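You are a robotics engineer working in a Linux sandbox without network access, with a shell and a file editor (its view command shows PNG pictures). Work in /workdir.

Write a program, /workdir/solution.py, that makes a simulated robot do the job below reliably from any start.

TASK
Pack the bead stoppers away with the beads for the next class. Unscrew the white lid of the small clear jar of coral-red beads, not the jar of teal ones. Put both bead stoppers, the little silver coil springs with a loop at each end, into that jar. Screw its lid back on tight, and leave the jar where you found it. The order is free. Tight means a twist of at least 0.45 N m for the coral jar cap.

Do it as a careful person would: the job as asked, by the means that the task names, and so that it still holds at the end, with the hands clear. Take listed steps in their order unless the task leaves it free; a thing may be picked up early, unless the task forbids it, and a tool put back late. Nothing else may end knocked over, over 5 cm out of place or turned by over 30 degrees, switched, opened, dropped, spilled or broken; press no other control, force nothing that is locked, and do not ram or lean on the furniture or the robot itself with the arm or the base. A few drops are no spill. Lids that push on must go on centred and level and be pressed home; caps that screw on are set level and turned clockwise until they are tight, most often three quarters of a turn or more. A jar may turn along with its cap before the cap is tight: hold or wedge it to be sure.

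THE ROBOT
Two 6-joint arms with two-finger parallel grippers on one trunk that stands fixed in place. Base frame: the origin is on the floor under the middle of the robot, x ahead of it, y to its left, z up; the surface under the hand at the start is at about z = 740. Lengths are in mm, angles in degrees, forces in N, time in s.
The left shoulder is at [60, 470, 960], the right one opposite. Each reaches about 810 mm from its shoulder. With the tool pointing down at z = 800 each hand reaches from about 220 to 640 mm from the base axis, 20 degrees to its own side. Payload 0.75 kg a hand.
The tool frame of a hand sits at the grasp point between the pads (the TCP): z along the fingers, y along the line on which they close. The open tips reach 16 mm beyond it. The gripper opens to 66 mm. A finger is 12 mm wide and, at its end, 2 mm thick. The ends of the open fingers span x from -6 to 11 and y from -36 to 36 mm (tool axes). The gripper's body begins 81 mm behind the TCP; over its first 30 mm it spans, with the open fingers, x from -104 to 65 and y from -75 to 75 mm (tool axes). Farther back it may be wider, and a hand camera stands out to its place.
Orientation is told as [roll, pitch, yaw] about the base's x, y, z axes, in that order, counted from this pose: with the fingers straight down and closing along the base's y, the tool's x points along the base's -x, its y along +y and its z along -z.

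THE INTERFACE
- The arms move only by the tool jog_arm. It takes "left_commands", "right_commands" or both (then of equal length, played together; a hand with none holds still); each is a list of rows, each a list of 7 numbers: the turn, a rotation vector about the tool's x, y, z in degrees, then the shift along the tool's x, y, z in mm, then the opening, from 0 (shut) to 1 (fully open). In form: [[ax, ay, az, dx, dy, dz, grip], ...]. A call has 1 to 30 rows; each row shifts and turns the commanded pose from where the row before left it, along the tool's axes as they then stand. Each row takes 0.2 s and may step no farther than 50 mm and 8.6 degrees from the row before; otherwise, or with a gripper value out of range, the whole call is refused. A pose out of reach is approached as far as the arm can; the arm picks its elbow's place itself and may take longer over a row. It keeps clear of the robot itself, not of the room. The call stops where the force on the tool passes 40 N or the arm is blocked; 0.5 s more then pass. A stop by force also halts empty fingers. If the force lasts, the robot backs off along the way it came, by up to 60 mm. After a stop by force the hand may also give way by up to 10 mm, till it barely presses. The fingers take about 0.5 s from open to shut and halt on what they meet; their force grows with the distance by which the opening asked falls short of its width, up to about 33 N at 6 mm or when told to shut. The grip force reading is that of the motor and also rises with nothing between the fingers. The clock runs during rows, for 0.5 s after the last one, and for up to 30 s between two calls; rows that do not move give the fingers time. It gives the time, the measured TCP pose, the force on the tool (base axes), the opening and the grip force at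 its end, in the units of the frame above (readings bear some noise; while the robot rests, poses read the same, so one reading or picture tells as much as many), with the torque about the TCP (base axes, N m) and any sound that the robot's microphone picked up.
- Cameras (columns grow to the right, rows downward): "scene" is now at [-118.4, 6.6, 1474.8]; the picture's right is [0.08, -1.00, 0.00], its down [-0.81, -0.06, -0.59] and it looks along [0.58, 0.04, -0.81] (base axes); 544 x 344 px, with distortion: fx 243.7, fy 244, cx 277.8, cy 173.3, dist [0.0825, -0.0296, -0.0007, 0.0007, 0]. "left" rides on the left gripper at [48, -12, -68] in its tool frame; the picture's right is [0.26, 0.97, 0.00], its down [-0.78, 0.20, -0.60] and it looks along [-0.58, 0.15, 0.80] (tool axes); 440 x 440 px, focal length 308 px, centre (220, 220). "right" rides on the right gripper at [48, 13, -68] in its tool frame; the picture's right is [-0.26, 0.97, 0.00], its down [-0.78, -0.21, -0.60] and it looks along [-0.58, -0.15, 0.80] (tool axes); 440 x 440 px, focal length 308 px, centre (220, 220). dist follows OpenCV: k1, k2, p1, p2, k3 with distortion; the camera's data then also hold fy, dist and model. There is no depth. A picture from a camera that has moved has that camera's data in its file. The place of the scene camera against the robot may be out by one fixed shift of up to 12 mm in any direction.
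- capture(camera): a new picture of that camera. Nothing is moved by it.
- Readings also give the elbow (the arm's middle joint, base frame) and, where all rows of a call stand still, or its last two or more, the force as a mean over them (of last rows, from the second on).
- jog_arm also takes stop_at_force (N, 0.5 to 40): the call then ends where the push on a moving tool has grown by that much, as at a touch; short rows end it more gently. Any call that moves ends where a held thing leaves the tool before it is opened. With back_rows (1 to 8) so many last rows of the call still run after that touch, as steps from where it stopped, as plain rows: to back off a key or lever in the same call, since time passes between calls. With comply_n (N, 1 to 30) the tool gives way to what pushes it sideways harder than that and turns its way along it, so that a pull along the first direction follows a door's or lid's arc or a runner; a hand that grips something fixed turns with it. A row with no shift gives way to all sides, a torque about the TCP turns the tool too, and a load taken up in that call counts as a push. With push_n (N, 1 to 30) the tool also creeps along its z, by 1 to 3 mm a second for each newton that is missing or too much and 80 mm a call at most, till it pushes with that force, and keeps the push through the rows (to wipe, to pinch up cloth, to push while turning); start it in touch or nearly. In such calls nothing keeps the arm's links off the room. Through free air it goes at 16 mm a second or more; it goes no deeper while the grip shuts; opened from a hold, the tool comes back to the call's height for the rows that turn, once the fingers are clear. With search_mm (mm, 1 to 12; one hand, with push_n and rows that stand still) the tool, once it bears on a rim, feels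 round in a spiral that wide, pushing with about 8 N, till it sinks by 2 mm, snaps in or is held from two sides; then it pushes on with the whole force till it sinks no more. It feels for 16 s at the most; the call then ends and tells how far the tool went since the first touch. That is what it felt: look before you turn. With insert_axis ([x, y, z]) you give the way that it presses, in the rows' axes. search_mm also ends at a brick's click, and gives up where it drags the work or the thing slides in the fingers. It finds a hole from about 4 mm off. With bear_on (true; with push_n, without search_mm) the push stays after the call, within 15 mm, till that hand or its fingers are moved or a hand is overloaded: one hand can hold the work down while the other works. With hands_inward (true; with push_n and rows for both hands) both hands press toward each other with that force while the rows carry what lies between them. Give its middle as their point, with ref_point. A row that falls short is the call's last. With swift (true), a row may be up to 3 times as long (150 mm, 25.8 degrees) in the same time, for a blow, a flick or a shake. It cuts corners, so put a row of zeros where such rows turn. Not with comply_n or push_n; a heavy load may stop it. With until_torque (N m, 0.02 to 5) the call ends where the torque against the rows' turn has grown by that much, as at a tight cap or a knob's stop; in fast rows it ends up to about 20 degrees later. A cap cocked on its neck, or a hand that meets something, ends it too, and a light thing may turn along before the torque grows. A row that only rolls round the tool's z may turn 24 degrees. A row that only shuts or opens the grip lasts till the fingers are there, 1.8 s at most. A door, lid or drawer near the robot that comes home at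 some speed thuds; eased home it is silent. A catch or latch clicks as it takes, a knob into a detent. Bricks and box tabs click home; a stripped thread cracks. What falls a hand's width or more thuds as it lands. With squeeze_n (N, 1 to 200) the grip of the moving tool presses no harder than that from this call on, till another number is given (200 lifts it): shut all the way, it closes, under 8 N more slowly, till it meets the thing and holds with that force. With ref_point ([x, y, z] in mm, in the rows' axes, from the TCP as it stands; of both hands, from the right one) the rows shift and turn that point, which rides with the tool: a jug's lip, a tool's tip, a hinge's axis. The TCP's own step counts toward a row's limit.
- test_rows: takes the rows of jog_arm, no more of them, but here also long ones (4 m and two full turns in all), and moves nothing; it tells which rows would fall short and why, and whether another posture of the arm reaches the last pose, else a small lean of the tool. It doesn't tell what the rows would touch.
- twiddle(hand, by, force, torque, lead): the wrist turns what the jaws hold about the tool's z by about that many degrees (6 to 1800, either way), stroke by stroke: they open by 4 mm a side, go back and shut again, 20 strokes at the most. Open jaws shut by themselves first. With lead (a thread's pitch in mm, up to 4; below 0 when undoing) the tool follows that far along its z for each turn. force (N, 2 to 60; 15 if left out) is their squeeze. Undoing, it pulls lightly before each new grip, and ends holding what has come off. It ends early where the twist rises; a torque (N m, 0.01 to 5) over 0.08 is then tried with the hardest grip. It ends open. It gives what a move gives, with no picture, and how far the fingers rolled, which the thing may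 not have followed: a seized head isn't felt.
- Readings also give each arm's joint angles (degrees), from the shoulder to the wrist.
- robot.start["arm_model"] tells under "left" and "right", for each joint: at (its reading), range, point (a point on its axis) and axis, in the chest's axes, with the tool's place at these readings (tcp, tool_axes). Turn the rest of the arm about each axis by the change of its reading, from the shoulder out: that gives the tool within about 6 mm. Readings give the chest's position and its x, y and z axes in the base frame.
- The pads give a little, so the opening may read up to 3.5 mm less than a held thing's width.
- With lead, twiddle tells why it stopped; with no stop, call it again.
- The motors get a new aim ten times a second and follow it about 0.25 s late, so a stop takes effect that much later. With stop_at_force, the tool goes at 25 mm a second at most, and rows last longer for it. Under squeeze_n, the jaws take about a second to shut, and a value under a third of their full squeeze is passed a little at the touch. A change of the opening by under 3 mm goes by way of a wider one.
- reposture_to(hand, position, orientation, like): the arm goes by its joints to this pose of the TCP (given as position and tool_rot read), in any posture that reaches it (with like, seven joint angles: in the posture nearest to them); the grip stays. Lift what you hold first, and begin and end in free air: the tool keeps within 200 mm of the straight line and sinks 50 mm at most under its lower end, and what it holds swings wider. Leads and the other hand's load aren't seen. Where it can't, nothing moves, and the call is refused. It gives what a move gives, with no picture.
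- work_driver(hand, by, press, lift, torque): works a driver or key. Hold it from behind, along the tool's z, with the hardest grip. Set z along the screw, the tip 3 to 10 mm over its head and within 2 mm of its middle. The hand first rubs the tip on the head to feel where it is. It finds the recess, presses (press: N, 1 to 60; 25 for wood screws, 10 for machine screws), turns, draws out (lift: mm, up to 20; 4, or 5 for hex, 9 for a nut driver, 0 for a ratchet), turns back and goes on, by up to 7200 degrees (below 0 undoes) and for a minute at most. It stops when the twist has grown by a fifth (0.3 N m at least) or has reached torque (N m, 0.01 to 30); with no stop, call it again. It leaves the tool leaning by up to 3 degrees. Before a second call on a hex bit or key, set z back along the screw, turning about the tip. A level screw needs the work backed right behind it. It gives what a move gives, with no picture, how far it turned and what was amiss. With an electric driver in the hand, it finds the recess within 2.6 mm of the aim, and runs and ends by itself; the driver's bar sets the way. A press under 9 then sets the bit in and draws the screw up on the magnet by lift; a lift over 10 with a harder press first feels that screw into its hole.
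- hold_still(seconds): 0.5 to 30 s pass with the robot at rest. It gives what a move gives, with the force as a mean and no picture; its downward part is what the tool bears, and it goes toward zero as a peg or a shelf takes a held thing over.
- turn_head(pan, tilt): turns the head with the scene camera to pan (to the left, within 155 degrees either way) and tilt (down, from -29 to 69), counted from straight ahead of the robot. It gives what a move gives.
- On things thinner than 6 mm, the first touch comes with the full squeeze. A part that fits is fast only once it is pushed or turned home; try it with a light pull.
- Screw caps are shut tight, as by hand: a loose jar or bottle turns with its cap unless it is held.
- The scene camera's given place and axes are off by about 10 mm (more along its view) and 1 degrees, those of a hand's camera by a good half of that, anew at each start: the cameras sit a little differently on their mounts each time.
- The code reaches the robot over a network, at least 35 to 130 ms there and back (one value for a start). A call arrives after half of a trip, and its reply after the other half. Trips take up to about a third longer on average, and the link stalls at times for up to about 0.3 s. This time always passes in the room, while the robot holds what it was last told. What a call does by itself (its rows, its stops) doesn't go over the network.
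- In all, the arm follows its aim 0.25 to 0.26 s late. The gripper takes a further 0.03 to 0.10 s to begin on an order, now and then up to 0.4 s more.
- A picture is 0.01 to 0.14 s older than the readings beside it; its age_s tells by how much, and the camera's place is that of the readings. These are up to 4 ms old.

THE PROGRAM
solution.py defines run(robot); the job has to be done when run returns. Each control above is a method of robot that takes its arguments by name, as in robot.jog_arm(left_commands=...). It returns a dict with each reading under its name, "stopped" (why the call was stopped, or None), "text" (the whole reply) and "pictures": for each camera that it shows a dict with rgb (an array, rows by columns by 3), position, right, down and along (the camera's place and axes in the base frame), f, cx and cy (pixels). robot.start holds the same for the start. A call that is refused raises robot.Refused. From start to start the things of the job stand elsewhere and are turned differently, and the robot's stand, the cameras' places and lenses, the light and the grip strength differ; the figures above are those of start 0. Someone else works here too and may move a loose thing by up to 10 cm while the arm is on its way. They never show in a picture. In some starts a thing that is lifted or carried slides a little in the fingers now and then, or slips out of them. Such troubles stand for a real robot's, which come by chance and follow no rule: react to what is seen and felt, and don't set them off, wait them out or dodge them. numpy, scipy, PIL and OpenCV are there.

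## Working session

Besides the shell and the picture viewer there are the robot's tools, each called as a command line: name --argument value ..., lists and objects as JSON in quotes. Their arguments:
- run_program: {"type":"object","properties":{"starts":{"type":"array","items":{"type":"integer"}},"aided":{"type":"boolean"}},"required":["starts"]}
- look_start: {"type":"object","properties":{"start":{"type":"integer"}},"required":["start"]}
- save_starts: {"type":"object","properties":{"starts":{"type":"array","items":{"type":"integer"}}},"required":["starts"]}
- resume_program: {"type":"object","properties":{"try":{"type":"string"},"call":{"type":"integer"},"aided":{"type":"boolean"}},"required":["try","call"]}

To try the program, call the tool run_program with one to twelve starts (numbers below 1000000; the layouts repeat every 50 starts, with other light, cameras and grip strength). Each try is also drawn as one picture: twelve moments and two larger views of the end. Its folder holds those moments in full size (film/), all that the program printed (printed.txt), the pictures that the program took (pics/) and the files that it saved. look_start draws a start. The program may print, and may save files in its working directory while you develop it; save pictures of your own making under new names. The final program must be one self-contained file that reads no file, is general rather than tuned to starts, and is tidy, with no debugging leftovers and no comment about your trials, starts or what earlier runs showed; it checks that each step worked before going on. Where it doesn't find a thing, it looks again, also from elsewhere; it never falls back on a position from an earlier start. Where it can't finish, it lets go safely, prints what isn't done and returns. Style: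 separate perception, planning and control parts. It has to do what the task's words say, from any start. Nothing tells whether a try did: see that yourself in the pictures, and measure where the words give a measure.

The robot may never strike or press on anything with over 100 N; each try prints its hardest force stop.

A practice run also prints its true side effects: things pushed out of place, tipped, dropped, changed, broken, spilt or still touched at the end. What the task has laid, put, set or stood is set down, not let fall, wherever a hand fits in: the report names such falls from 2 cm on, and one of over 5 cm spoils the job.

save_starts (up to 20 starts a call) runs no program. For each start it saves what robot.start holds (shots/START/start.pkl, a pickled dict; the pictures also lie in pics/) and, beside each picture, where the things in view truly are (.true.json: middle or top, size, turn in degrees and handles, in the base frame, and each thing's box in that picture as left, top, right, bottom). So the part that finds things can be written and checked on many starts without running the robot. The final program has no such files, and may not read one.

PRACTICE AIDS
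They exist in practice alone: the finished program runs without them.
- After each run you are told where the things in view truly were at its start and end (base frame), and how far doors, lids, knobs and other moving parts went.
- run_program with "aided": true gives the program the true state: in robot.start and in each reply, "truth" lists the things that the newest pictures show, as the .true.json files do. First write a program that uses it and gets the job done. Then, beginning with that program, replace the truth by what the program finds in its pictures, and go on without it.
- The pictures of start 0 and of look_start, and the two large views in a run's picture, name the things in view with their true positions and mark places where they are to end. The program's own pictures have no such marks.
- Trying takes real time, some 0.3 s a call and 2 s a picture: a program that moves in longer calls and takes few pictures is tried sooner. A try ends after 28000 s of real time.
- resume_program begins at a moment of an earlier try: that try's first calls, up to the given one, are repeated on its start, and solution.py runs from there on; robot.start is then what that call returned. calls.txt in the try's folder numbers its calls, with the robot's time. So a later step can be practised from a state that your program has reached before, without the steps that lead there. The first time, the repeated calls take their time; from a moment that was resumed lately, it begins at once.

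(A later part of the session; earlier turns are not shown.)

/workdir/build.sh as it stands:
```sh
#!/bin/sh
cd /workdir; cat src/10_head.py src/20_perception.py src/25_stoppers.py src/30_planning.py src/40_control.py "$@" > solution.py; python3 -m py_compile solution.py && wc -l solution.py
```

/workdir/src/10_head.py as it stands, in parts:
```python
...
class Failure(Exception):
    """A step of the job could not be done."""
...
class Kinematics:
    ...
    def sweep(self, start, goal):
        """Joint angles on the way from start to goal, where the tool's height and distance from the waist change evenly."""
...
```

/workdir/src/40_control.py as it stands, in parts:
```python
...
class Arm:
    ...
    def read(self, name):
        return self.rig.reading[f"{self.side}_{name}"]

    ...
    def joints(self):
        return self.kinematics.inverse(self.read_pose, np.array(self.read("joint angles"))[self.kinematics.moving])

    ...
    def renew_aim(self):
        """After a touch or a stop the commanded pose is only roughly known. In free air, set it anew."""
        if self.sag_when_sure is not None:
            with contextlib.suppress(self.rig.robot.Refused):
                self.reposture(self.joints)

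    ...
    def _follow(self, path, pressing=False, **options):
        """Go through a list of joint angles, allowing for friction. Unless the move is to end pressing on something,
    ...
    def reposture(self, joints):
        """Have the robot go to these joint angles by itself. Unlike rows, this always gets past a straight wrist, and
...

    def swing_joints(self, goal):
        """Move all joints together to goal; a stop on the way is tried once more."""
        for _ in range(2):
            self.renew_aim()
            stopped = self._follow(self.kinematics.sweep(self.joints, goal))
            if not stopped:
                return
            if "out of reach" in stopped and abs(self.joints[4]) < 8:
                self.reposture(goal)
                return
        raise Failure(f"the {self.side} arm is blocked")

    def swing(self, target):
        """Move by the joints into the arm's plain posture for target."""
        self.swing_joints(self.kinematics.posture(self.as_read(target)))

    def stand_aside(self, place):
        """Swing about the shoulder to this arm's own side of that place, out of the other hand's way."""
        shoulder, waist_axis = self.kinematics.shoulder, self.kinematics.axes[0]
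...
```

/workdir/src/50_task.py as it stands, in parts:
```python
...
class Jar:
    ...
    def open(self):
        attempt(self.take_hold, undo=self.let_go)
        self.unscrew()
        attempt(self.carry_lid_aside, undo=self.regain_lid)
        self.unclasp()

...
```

```bash
cd /workdir/dev; cat calls.py; python3 calls.py 030_start70 552 562 r | cut -c1-300; ls ../runs/030_start70/film
```

```text
import pickle,sys,numpy as np
np.set_printoptions(suppress=True,linewidth=220,precision=1)
run,t0,t1=sys.argv[1],float(sys.argv[2]),float(sys.argv[3]); rows='r' in sys.argv[4:]
for c in pickle.load(open(f'/workdir/runs/{run}/calls.pkl','rb')):
    r=c['reply']
    if t0<=r['time']<=t1:
        a=c['args']; s='left' if 'left_commands' in a else 'right'
        R=np.array(a.get(s+'_commands',[[0]*7]))
        print(r['time'],c['control'],s,len(R),'sum',R[:,:6].sum(0),'g',round(R[-1,6],2),{k:v for k,v in a.items() if 'commands' not in k and k!='insert_axis'},'->',r[s+'_position'],r[s+'_tool_rot'],'F',r[s+'_ft_force'],'op',r[s+'_opening'],'q',np.array(r[s+'_joint angles']), (r['stopped'] or ''), [k for k in r if 'reach' in k])
        if rows: print(R.round(2)); print(r['text'])
552.0 jog_arm left 2 sum [0. 0. 0. 0. 0. 0.] g 0.0 {} -> [302.8, -87.2, 755.7] [-1.2, -19.9, -125.6] F [-13.7, 23.9, 8.3] op 14.4 q [ 60.5  63.8   0.   44.8  20.4  65.4 -73. ]  []
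[[0. 0. 0. 0. 0. 0. 0.]
 [0. 0. 0. 0. 0. 0. 0.]]
time: 552.0
left_position: [302.8, -87.2, 755.7]
left_tool_rot: [-1.2, -19.9, -125.6]
left_ft_force: [-13.7, 23.9, 8.3]
left_mean force: [-13.58, 24.11, 8.18]
left_ft_torque: [0.44, 0.18, -0.16]
left_opening: 14.4
left_grip_force: 33.0
left_joint angles: [60.5, 63.8, 0.0, 44.8, 20.4, 65.4, -73.0]
left_elbow: [205.5, 214.2, 1037.9]
right_position: [488.6, -433.9, 915.8]
right_tool_rot: [1.4, -1.2, 168.2]
right_ft_force: [2.0, -0.1, -0.7]
right_mean force: [2.08, 0.17, -0.88]
right_ft_torque: [-0.04, 0.05, 0.0]
right_opening: 58.7
right_grip_force: 32.8
right_joint angles: [5.3, 19.3, 0.0, 91.7, -1.0, 70.4, -162.7]
right_elbow: [214.2, -455.0, 1226.4]
left joints allow a turn about the tool's z of: [100.0, -240.0]
chest position: [0.1, 0.1, 960.0]
chest axes: [[1.0, 0.0, 0.0], [0.0, 1.0, 0.0], [0.0, 0.0, 1.0]]
head pan, tilt: [-19.2, 44.8]
554.0 jog_arm left 7 sum [ -0.3  -0.4   0.1 -14.5   0.6 -35.8] g 0.0 {} -> [300.9, -84.1, 773.5] [-2.1, -19.4, -125.5] F [-2.3, 3.5, -3.6] op 14.4 q [ 60.5  61.7   0.   45.3  20.   67.7 -72.2]  []
[[ -0.8  -0.5   0.3 -11.5   2.  -27.    0. ]
 [  0.   -0.    0.   -2.2  -0.2  -5.9   0. ]
 [  0.   -0.    0.   -2.2  -0.2  -5.9   0. ]
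 [ -0.1  -0.1   0.1  -2.8   0.6  -6.7   0. ]
 [  0.    0.   -0.    0.    0.    0.    0. ]
 [  0.    0.   -0.    0.    0.    0.    0. ]
 [  0.6   0.2  -0.3   4.1  -1.6   9.6   0. ]]
time: 554.0
left_position: [300.9, -84.1, 773.5]
left_tool_rot: [-2.1, -19.4, -125.5]
left_ft_force: [-2.3, 3.5, -3.6]
left_ft_torque: [-0.04, -0.06, 0.0]
left_opening: 14.4
left_grip_force: 33.0
left_joint angles: [60.5, 61.7, 0.0, 45.3, 20.0, 67.7, -72.2]
left_elbow: [208.2, 215.8, 1051.1]
right_position: [488.6, -433.9, 915.9]
right_tool_rot: [1.4, -1.2, 168.2]
right_ft_force: [2.0, -0.5, -0.7]
right_ft_torque: [-0.04, 0.06, 0.04]
right_opening: 58.7
right_grip_force: 33.1
right_joint angles: [5.3, 19.3, 0.0, 91.7, -1.0, 70.4, -162.7]
right_elbow: [214.2, -455.0, 1226.4]
left joints allow a turn about the tool's z of: [100.0, -240.0]
chest position: [0.1, 0.1, 960.0]
chest axes: [[1.0, 0.0, 0.0], [0.0, 1.0, 0.0], [0.0, 0.0, 1.0]]
head pan, tilt: [-19.2, 44.8]
556.4 jog_arm left 9 sum [   0.4    0.1    0.2  -48.3   -4.3 -130.3] g 0.0 {} -> [301.2, -85.9, 917.2] [-1.8, -19.5, -125.8] F [13.4, -23.3, 3.7] op 14.4 q [ 60.6  55.8   0.   29.1  18.4  88.4 -65. ]  []
[[ -0.8  -0.3   0.4 -13.2   1.4 -32.4   0. ]
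 [  0.   -0.    0.   -8.1  -0.8 -22.1   0. ]
 [  0.   -0.    0.   -8.1  -0.8 -22.1   0. ]
 [  0.   -0.    0.   -8.   -0.8 -22.1   0. ]
 [  0.   -0.    0.   -8.   -0.9 -22.1   0. ]
 [  1.9   0.9  -0.7   0.8  -2.2  -0.5   0. ]
 [  0.    0.   -0.    0.    0.    0.    0. ]
 [  0.    0.   -0.    0.    0.    0.    0. ]
 [ -0.7  -0.5   0.3  -3.8  -0.2  -8.9   0. ]]
time: 556.4
left_position: [301.2, -85.9, 917.2]
left_tool_rot: [-1.8, -19.5, -125.8]
left_ft_force: [13.4, -23.3, 3.7]
left_ft_torque: [0.35, 0.27, -0.2]
left_opening: 14.4
left_grip_force: 32.9
left_joint angles: [60.6, 55.8, 0.0, 29.1, 18.4, 88.4, -65.0]
left_elbow: [196.6, 225.5, 1077.9]
right_position: [488.6, -433.9, 916.0]
right_tool_rot: [1.4, -1.2, 168.2]
right_ft_force: [1.6, 0.6, -0.3]
right_ft_torque: [-0.02, 0.03, -0.01]
right_opening: 58.7
right_grip_force: 33.0
right_joint angles: [5.3, 19.3, 0.0, 91.7, -1.0, 70.4, -162.7]
right_elbow: [214.2, -455.0, 1226.4]
left joints allow a turn about the tool's z of: [110.0, -240.0]
chest position: [0.1, 0.1, 960.0]
chest axes: [[1.0, 0.0, 0.0], [0.0, 1.0, 0.0], [0.0, 0.0, 1.0]]
head pan, tilt: [-19.2, 44.8]
557.3 reposture_to right 1 sum [0 0 0 0 0 0] g 0 {'hand': 'left', 'position': [300.561866436361, -88.766374036096, 937.5560019510415], 'orientation': [0.08256597731670523, -20.854901484144598, -126.62359580279073], 'like': [60.61983781681758, 55.783986840921536, 0.0, 29.242092026819485, 18.315511015
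[[0 0 0 0 0 0 0]]
time: 557.3
left_position: [301.1, -85.9, 917.2]
left_tool_rot: [-1.8, -19.5, -125.8]
left_ft_force: [6.8, -10.0, 1.5]
left_ft_torque: [0.31, 0.26, -0.15]
left_opening: 14.4
left_grip_force: 33.4
left_joint angles: [60.6, 55.8, 0.0, 29.1, 18.4, 88.4, -65.0]
left_elbow: [196.6, 225.5, 1077.9]
right_position: [488.6, -433.9, 916.0]
right_tool_rot: [1.4, -1.2, 168.2]
right_ft_force: [0.9, 0.2, -0.4]
right_ft_torque: [-0.01, 0.01, -0.01]
right_opening: 58.7
right_grip_force: 32.9
right_joint angles: [5.3, 19.3, 0.0, 91.7, -1.0, 70.4, -162.7]
right_elbow: [214.2, -455.0, 1226.4]
chest position: [0.1, 0.1, 960.0]
chest axes: [[1.0, 0.0, 0.0], [0.0, 1.0, 0.0], [0.0, 0.0, 1.0]]
head pan, tilt: [-19.2, 44.8]
558.4 jog_arm left 14 sum [-27.1 -12.5 -58.3 -21.9  55.4  15.9] g 0.0 {} -> [303.7, -88.6, 917.7] [-1.4, -19.2, -120.7] F [-17.9, 30.6, -5.7] op 14.4 q [ 60.9  54.4   0.   31.8  17.3  85.4 -60.2] stopped in row 3 (left hand): the force on the tool passed its limit at 40 N (the readings are from afte
[[-3.8  0.1 -5.8 -3.5  5.8 -8.8  0. ]
 [-3.  -0.  -5.9  0.   6.5  0.2  0. ]
 [-2.9 -0.3 -5.7 -0.6  6.4  0.5  0. ]
 [-2.9 -0.7 -5.6 -1.2  6.2  0.8  0. ]
 [-2.8 -1.  -5.4 -1.8  6.   1.1  0. ]
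 [-2.6 -1.3 -5.3 -2.4  5.5  1.5  0. ]
 [-2.4 -1.6 -5.2 -3.   5.   1.8  0. ]
 [-2.1 -1.8 -5.  -3.4  4.4  2.1  0. ]
 [-1.9 -2.1 -4.9 -3.8  3.6  2.4  0. ]
 [-1.6 -2.3 -4.8 -4.   2.8  2.7  0. ]
 [-1.2 -2.4 -4.7 -4.2  1.9  2.9  0. ]
 [ 0.   0.  -0.   0.   0.   0.   0. ]
 [ 0.   0.  -0.   0.   0.   0.   0. ]
 [ 0.   0.9 -0.1  5.9  1.2  8.6  0. ]]
time: 558.4
left_position: [303.7, -88.6, 917.7]
left_tool_rot: [-1.4, -19.2, -120.7]
left_ft_force: [-17.9, 30.6, -5.7]
left_ft_torque: [-0.19, -0.25, 0.14]
left_opening: 14.4
left_grip_force: 33.1
left_joint angles: [60.9, 54.4, 0.0, 31.8, 17.3, 85.4, -60.2]
left_elbow: [198.0, 225.9, 1088.4]
right_position: [488.6, -433.8, 916.0]
right_tool_rot: [1.3, -1.2, 168.2]
right_ft_force: [-0.6, 0.2, 0.2]
right_ft_torque: [0.01, -0.08, 0.02]
right_opening: 58.7
right_grip_force: 32.6
right_joint angles: [5.3, 19.3, 0.0, 91.7, -1.0, 70.4, -162.7]
right_elbow: [214.2, -455.0, 1226.4]
left joints allow a turn about the tool's z of: [110.0, -230.0]
chest position: [0.1, 0.1, 960.0]
chest axes: [[1.0, 0.0, 0.0], [0.0, 1.0, 0.0], [0.0, 0.0, 1.0]]
head pan, tilt: [-19.2, 44.8]
stops so far: 1, the hardest at 40 N
stopped in row 3 (left hand): the force on the tool passed its limit at 40 N (the readings are from after the stop); the commanded pose is now the measured one
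559.3 reposture_to right 1 sum [0 0 0 0 0 0] g 0 {'hand': 'left', 'position': [303.0658381212342, -91.5022290788932, 938.1857044890817], 'orientation': [0.3305430595738139, -20.71235345474426, -121.45295634994214], 'like': [60.90812452989276, 54.33209619961358, 0.0, 31.885361501037963, 17.1926300396
[[0 0 0 0 0 0 0]]
time: 559.3
left_position: [303.2, -88.7, 917.4]
left_tool_rot: [-1.6, -19.4, -120.7]
left_ft_force: [-2.7, 4.8, -3.3]
left_ft_torque: [-0.21, -0.03, 0.07]
left_opening: 14.4
left_grip_force: 32.6
left_joint angles: [60.8, 54.4, 0.0, 31.8, 17.5, 85.5, -60.3]
left_elbow: [198.0, 225.9, 1088.4]
right_position: [488.6, -433.9, 916.0]
right_tool_rot: [1.4, -1.2, 168.2]
right_ft_force: [0.4, 0.1, -0.2]
right_ft_torque: [0.0, -0.11, -0.01]
right_opening: 58.7
right_grip_force: 33.4
right_joint angles: [5.3, 19.3, 0.0, 91.7, -1.0, 70.4, -162.7]
right_elbow: [214.2, -455.0, 1226.4]
chest position: [0.1, 0.1, 960.0]
chest axes: [[1.0, 0.0, 0.0], [0.0, 1.0, 0.0], [0.0, 0.0, 1.0]]
head pan, tilt: [-19.2, 44.8]
stops so far: 1, the hardest at 40 N
560.4 jog_arm left 14 sum [-25.  -13.  -53.4 -22.2  52.   16.5] g 0.0 {} -> [306.4, -91.1, 917.5] [-0.7, -19.2, -116.4] F [-4.3, 5.4, 1.5] op 14.4 q [ 61.1  53.    0.   34.5  16.3  82.3 -56.2] stopped in row 3 (left hand): the force on the tool passed its limit at 40 N (the readings are from after t
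[[-3.4 -0.4 -5.2 -4.   5.3 -8.3  0. ]
 [-2.8 -0.2 -5.3 -0.3  6.2  0.3  0. ]
 [-2.7 -0.5 -5.2 -0.8  6.1  0.6  0. ]
 [-2.7 -0.8 -5.1 -1.4  5.9  0.9  0. ]
 [-2.5 -1.  -5.  -1.9  5.6  1.2  0. ]
 [-2.4 -1.3 -4.8 -2.4  5.2  1.5  0. ]
 [-2.2 -1.5 -4.7 -2.9  4.7  1.8  0. ]
 [-2.  -1.8 -4.6 -3.3  4.1  2.1  0. ]
 [-1.7 -2.  -4.5 -3.6  3.4  2.3  0. ]
 [-1.4 -2.1 -4.4 -3.8  2.6  2.6  0. ]
 [-1.1 -2.3 -4.3 -3.9  1.9  2.8  0. ]
 [-0.   0.   0.   0.   0.   0.   0. ]
 [-0.   0.   0.   0.   0.   0.   0. ]
 [ 0.   0.9 -0.1  6.   1.2  8.6  0. ]]
time: 560.4
left_position: [306.4, -91.1, 917.5]
left_tool_rot: [-0.7, -19.2, -116.4]
left_ft_force: [-4.3, 5.4, 1.5]
left_ft_torque: [-0.09, -0.17, 0.13]
left_opening: 14.4
left_grip_force: 33.1
left_joint angles: [61.1, 53.0, 0.0, 34.5, 16.3, 82.3, -56.2]
left_elbow: [193.3, 227.1, 1091.4]
right_position: [488.6, -433.9, 916.0]
right_tool_rot: [1.4, -1.2, 168.2]
right_ft_force: [-0.8, 0.6, -0.6]
right_ft_torque: [-0.03, -0.03, -0.03]
right_opening: 58.7
right_grip_force: 33.2
right_joint angles: [5.3, 19.3, 0.0, 91.7, -1.0, 70.4, -162.7]
right_elbow: [214.2, -455.0, 1226.4]
left joints allow a turn about the tool's z of: [110.0, -230.0]
chest position: [0.1, 0.1, 960.0]
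chest axes: [[1.0, 0.0, 0.0], [0.0, 1.0, 0.0], [0.0, 0.0, 1.0]]
head pan, tilt: [-19.2, 44.8]
stops so far: 2, the hardest at 40 N
stopped in row 3 (left hand): the force on the tool passed its limit at 40 N (the readings are from after the stop); the commanded pose is now the measured one
561.3 reposture_to right 1 sum [0 0 0 0 0 0] g 0 {'hand': 'left', 'position': [305.788336467143, -94.05326060771455, 938.1116226898533], 'orientation': [0.8937966782092851, -20.833738982183018, -117.09360252286359], 'like': [61.16182892362189, 52.90121886866499, 0.0, 34.670046101587396, 16.141097425
[[0 0 0 0 0 0 0]]
time: 561.3
left_position: [305.7, -91.0, 917.8]
left_tool_rot: [-0.9, -19.3, -116.4]
left_ft_force: [1.3, -1.7, -0.7]
left_ft_torque: [0.09, 0.14, -0.08]
left_opening: 14.4
left_grip_force: 33.1
left_joint angles: [61.1, 53.0, 0.0, 34.4, 16.4, 82.4, -56.2]
left_elbow: [193.3, 227.1, 1091.4]
right_position: [488.6, -433.9, 916.0]
right_tool_rot: [1.4, -1.2, 168.2]
right_ft_force: [-0.2, -0.5, -0.1]
right_ft_torque: [-0.04, -0.05, 0.0]
right_opening: 58.7
right_grip_force: 32.6
right_joint angles: [5.3, 19.3, 0.0, 91.7, -1.0, 70.4, -162.7]
right_elbow: [214.2, -455.0, 1226.4]
chest position: [0.1, 0.1, 960.0]
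chest axes: [[1.0, 0.0, 0.0], [0.0, 1.0, 0.0], [0.0, 0.0, 1.0]]
head pan, tilt: [-19.2, 44.8]
stops so far: 2, the hardest at 40 N
00_0s.png
01_28s.png
02_60s.png
03_84s.png
04_114s.png
05_146s.png
06_196s.png
07_244s.png
08_309s.png
09_386s.png
10_510s.png
11_614s.png
```

View /workdir/runs/030_start70/film.png

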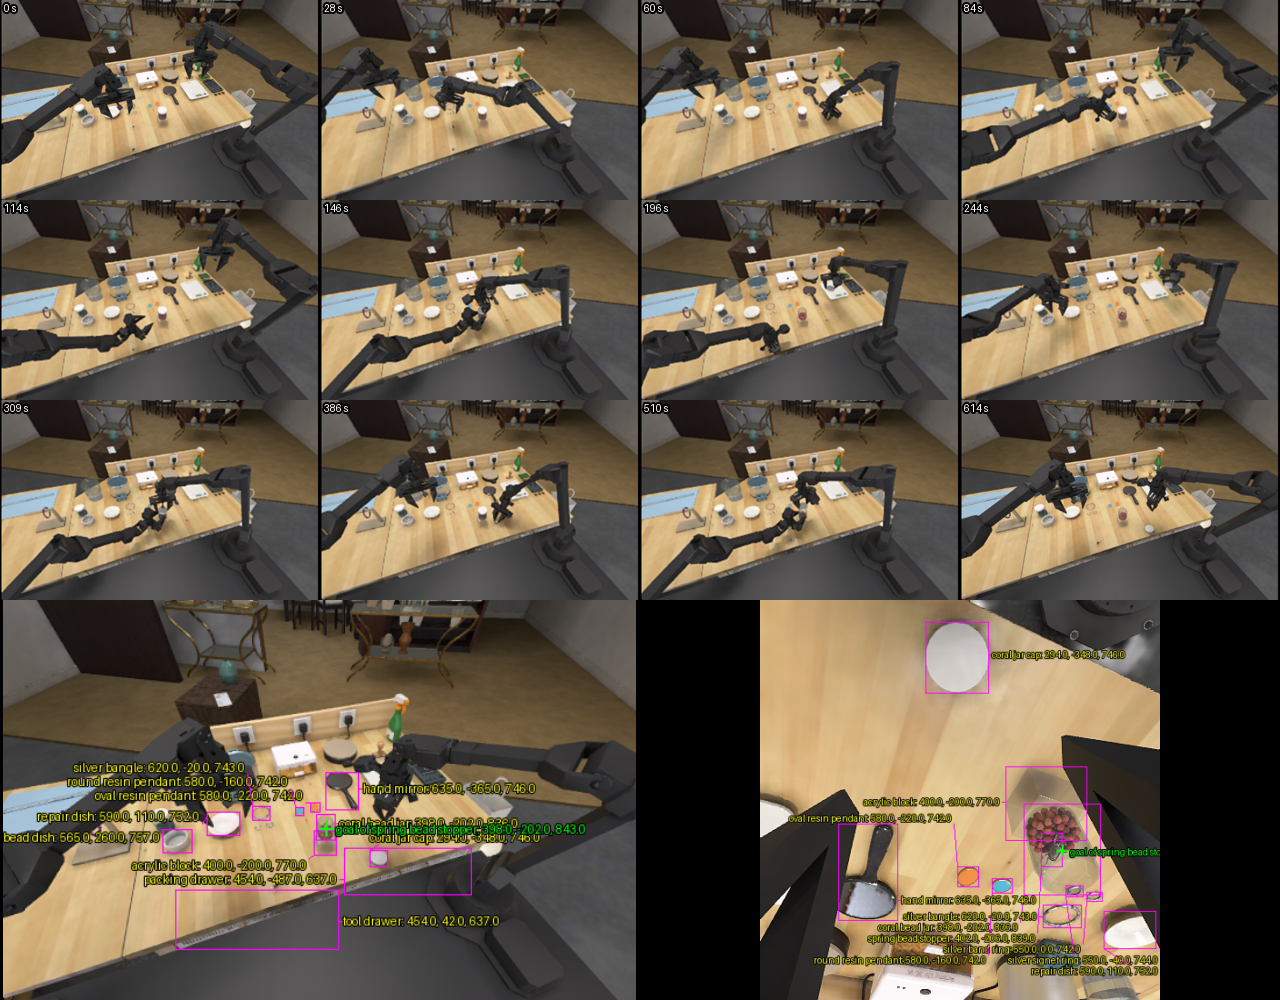

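```bash
cd /workdir; python3 - <<'E'
p='src/40_control.py'; s=open(p).read()
old=s[s.index("    def swing_joints(self, goal):"):s.index("    def swing(self, target):")]
new='''    def swing_joints(self, goal):
        """Move all joints together to goal. In a nearly straight arm friction alone can read as a push, so after a stop
        the arm goes on for as long as each try brings it nearer."""
        nearest = np.inf
        for _ in range(8):
            self.renew_aim()
            stopped = self._follow(self.kinematics.sweep(self.joints, goal))
            if not stopped:
                return
            if "out of reach" in stopped and abs(self.joints[4]) < 8:
                self.reposture(goal)
                return
            before, nearest = nearest, np.linalg.norm(goal - self.joints)
            if nearest > before - 2.5:
                break
        raise Failure(f"the {self.side} arm is blocked")

'''
s=s.replace(old,new); open(p,'w').write(s)
E
./build.sh src/50_task.py dev/dbg.py dev/trace.py
```

```text
1862 solution.py
```

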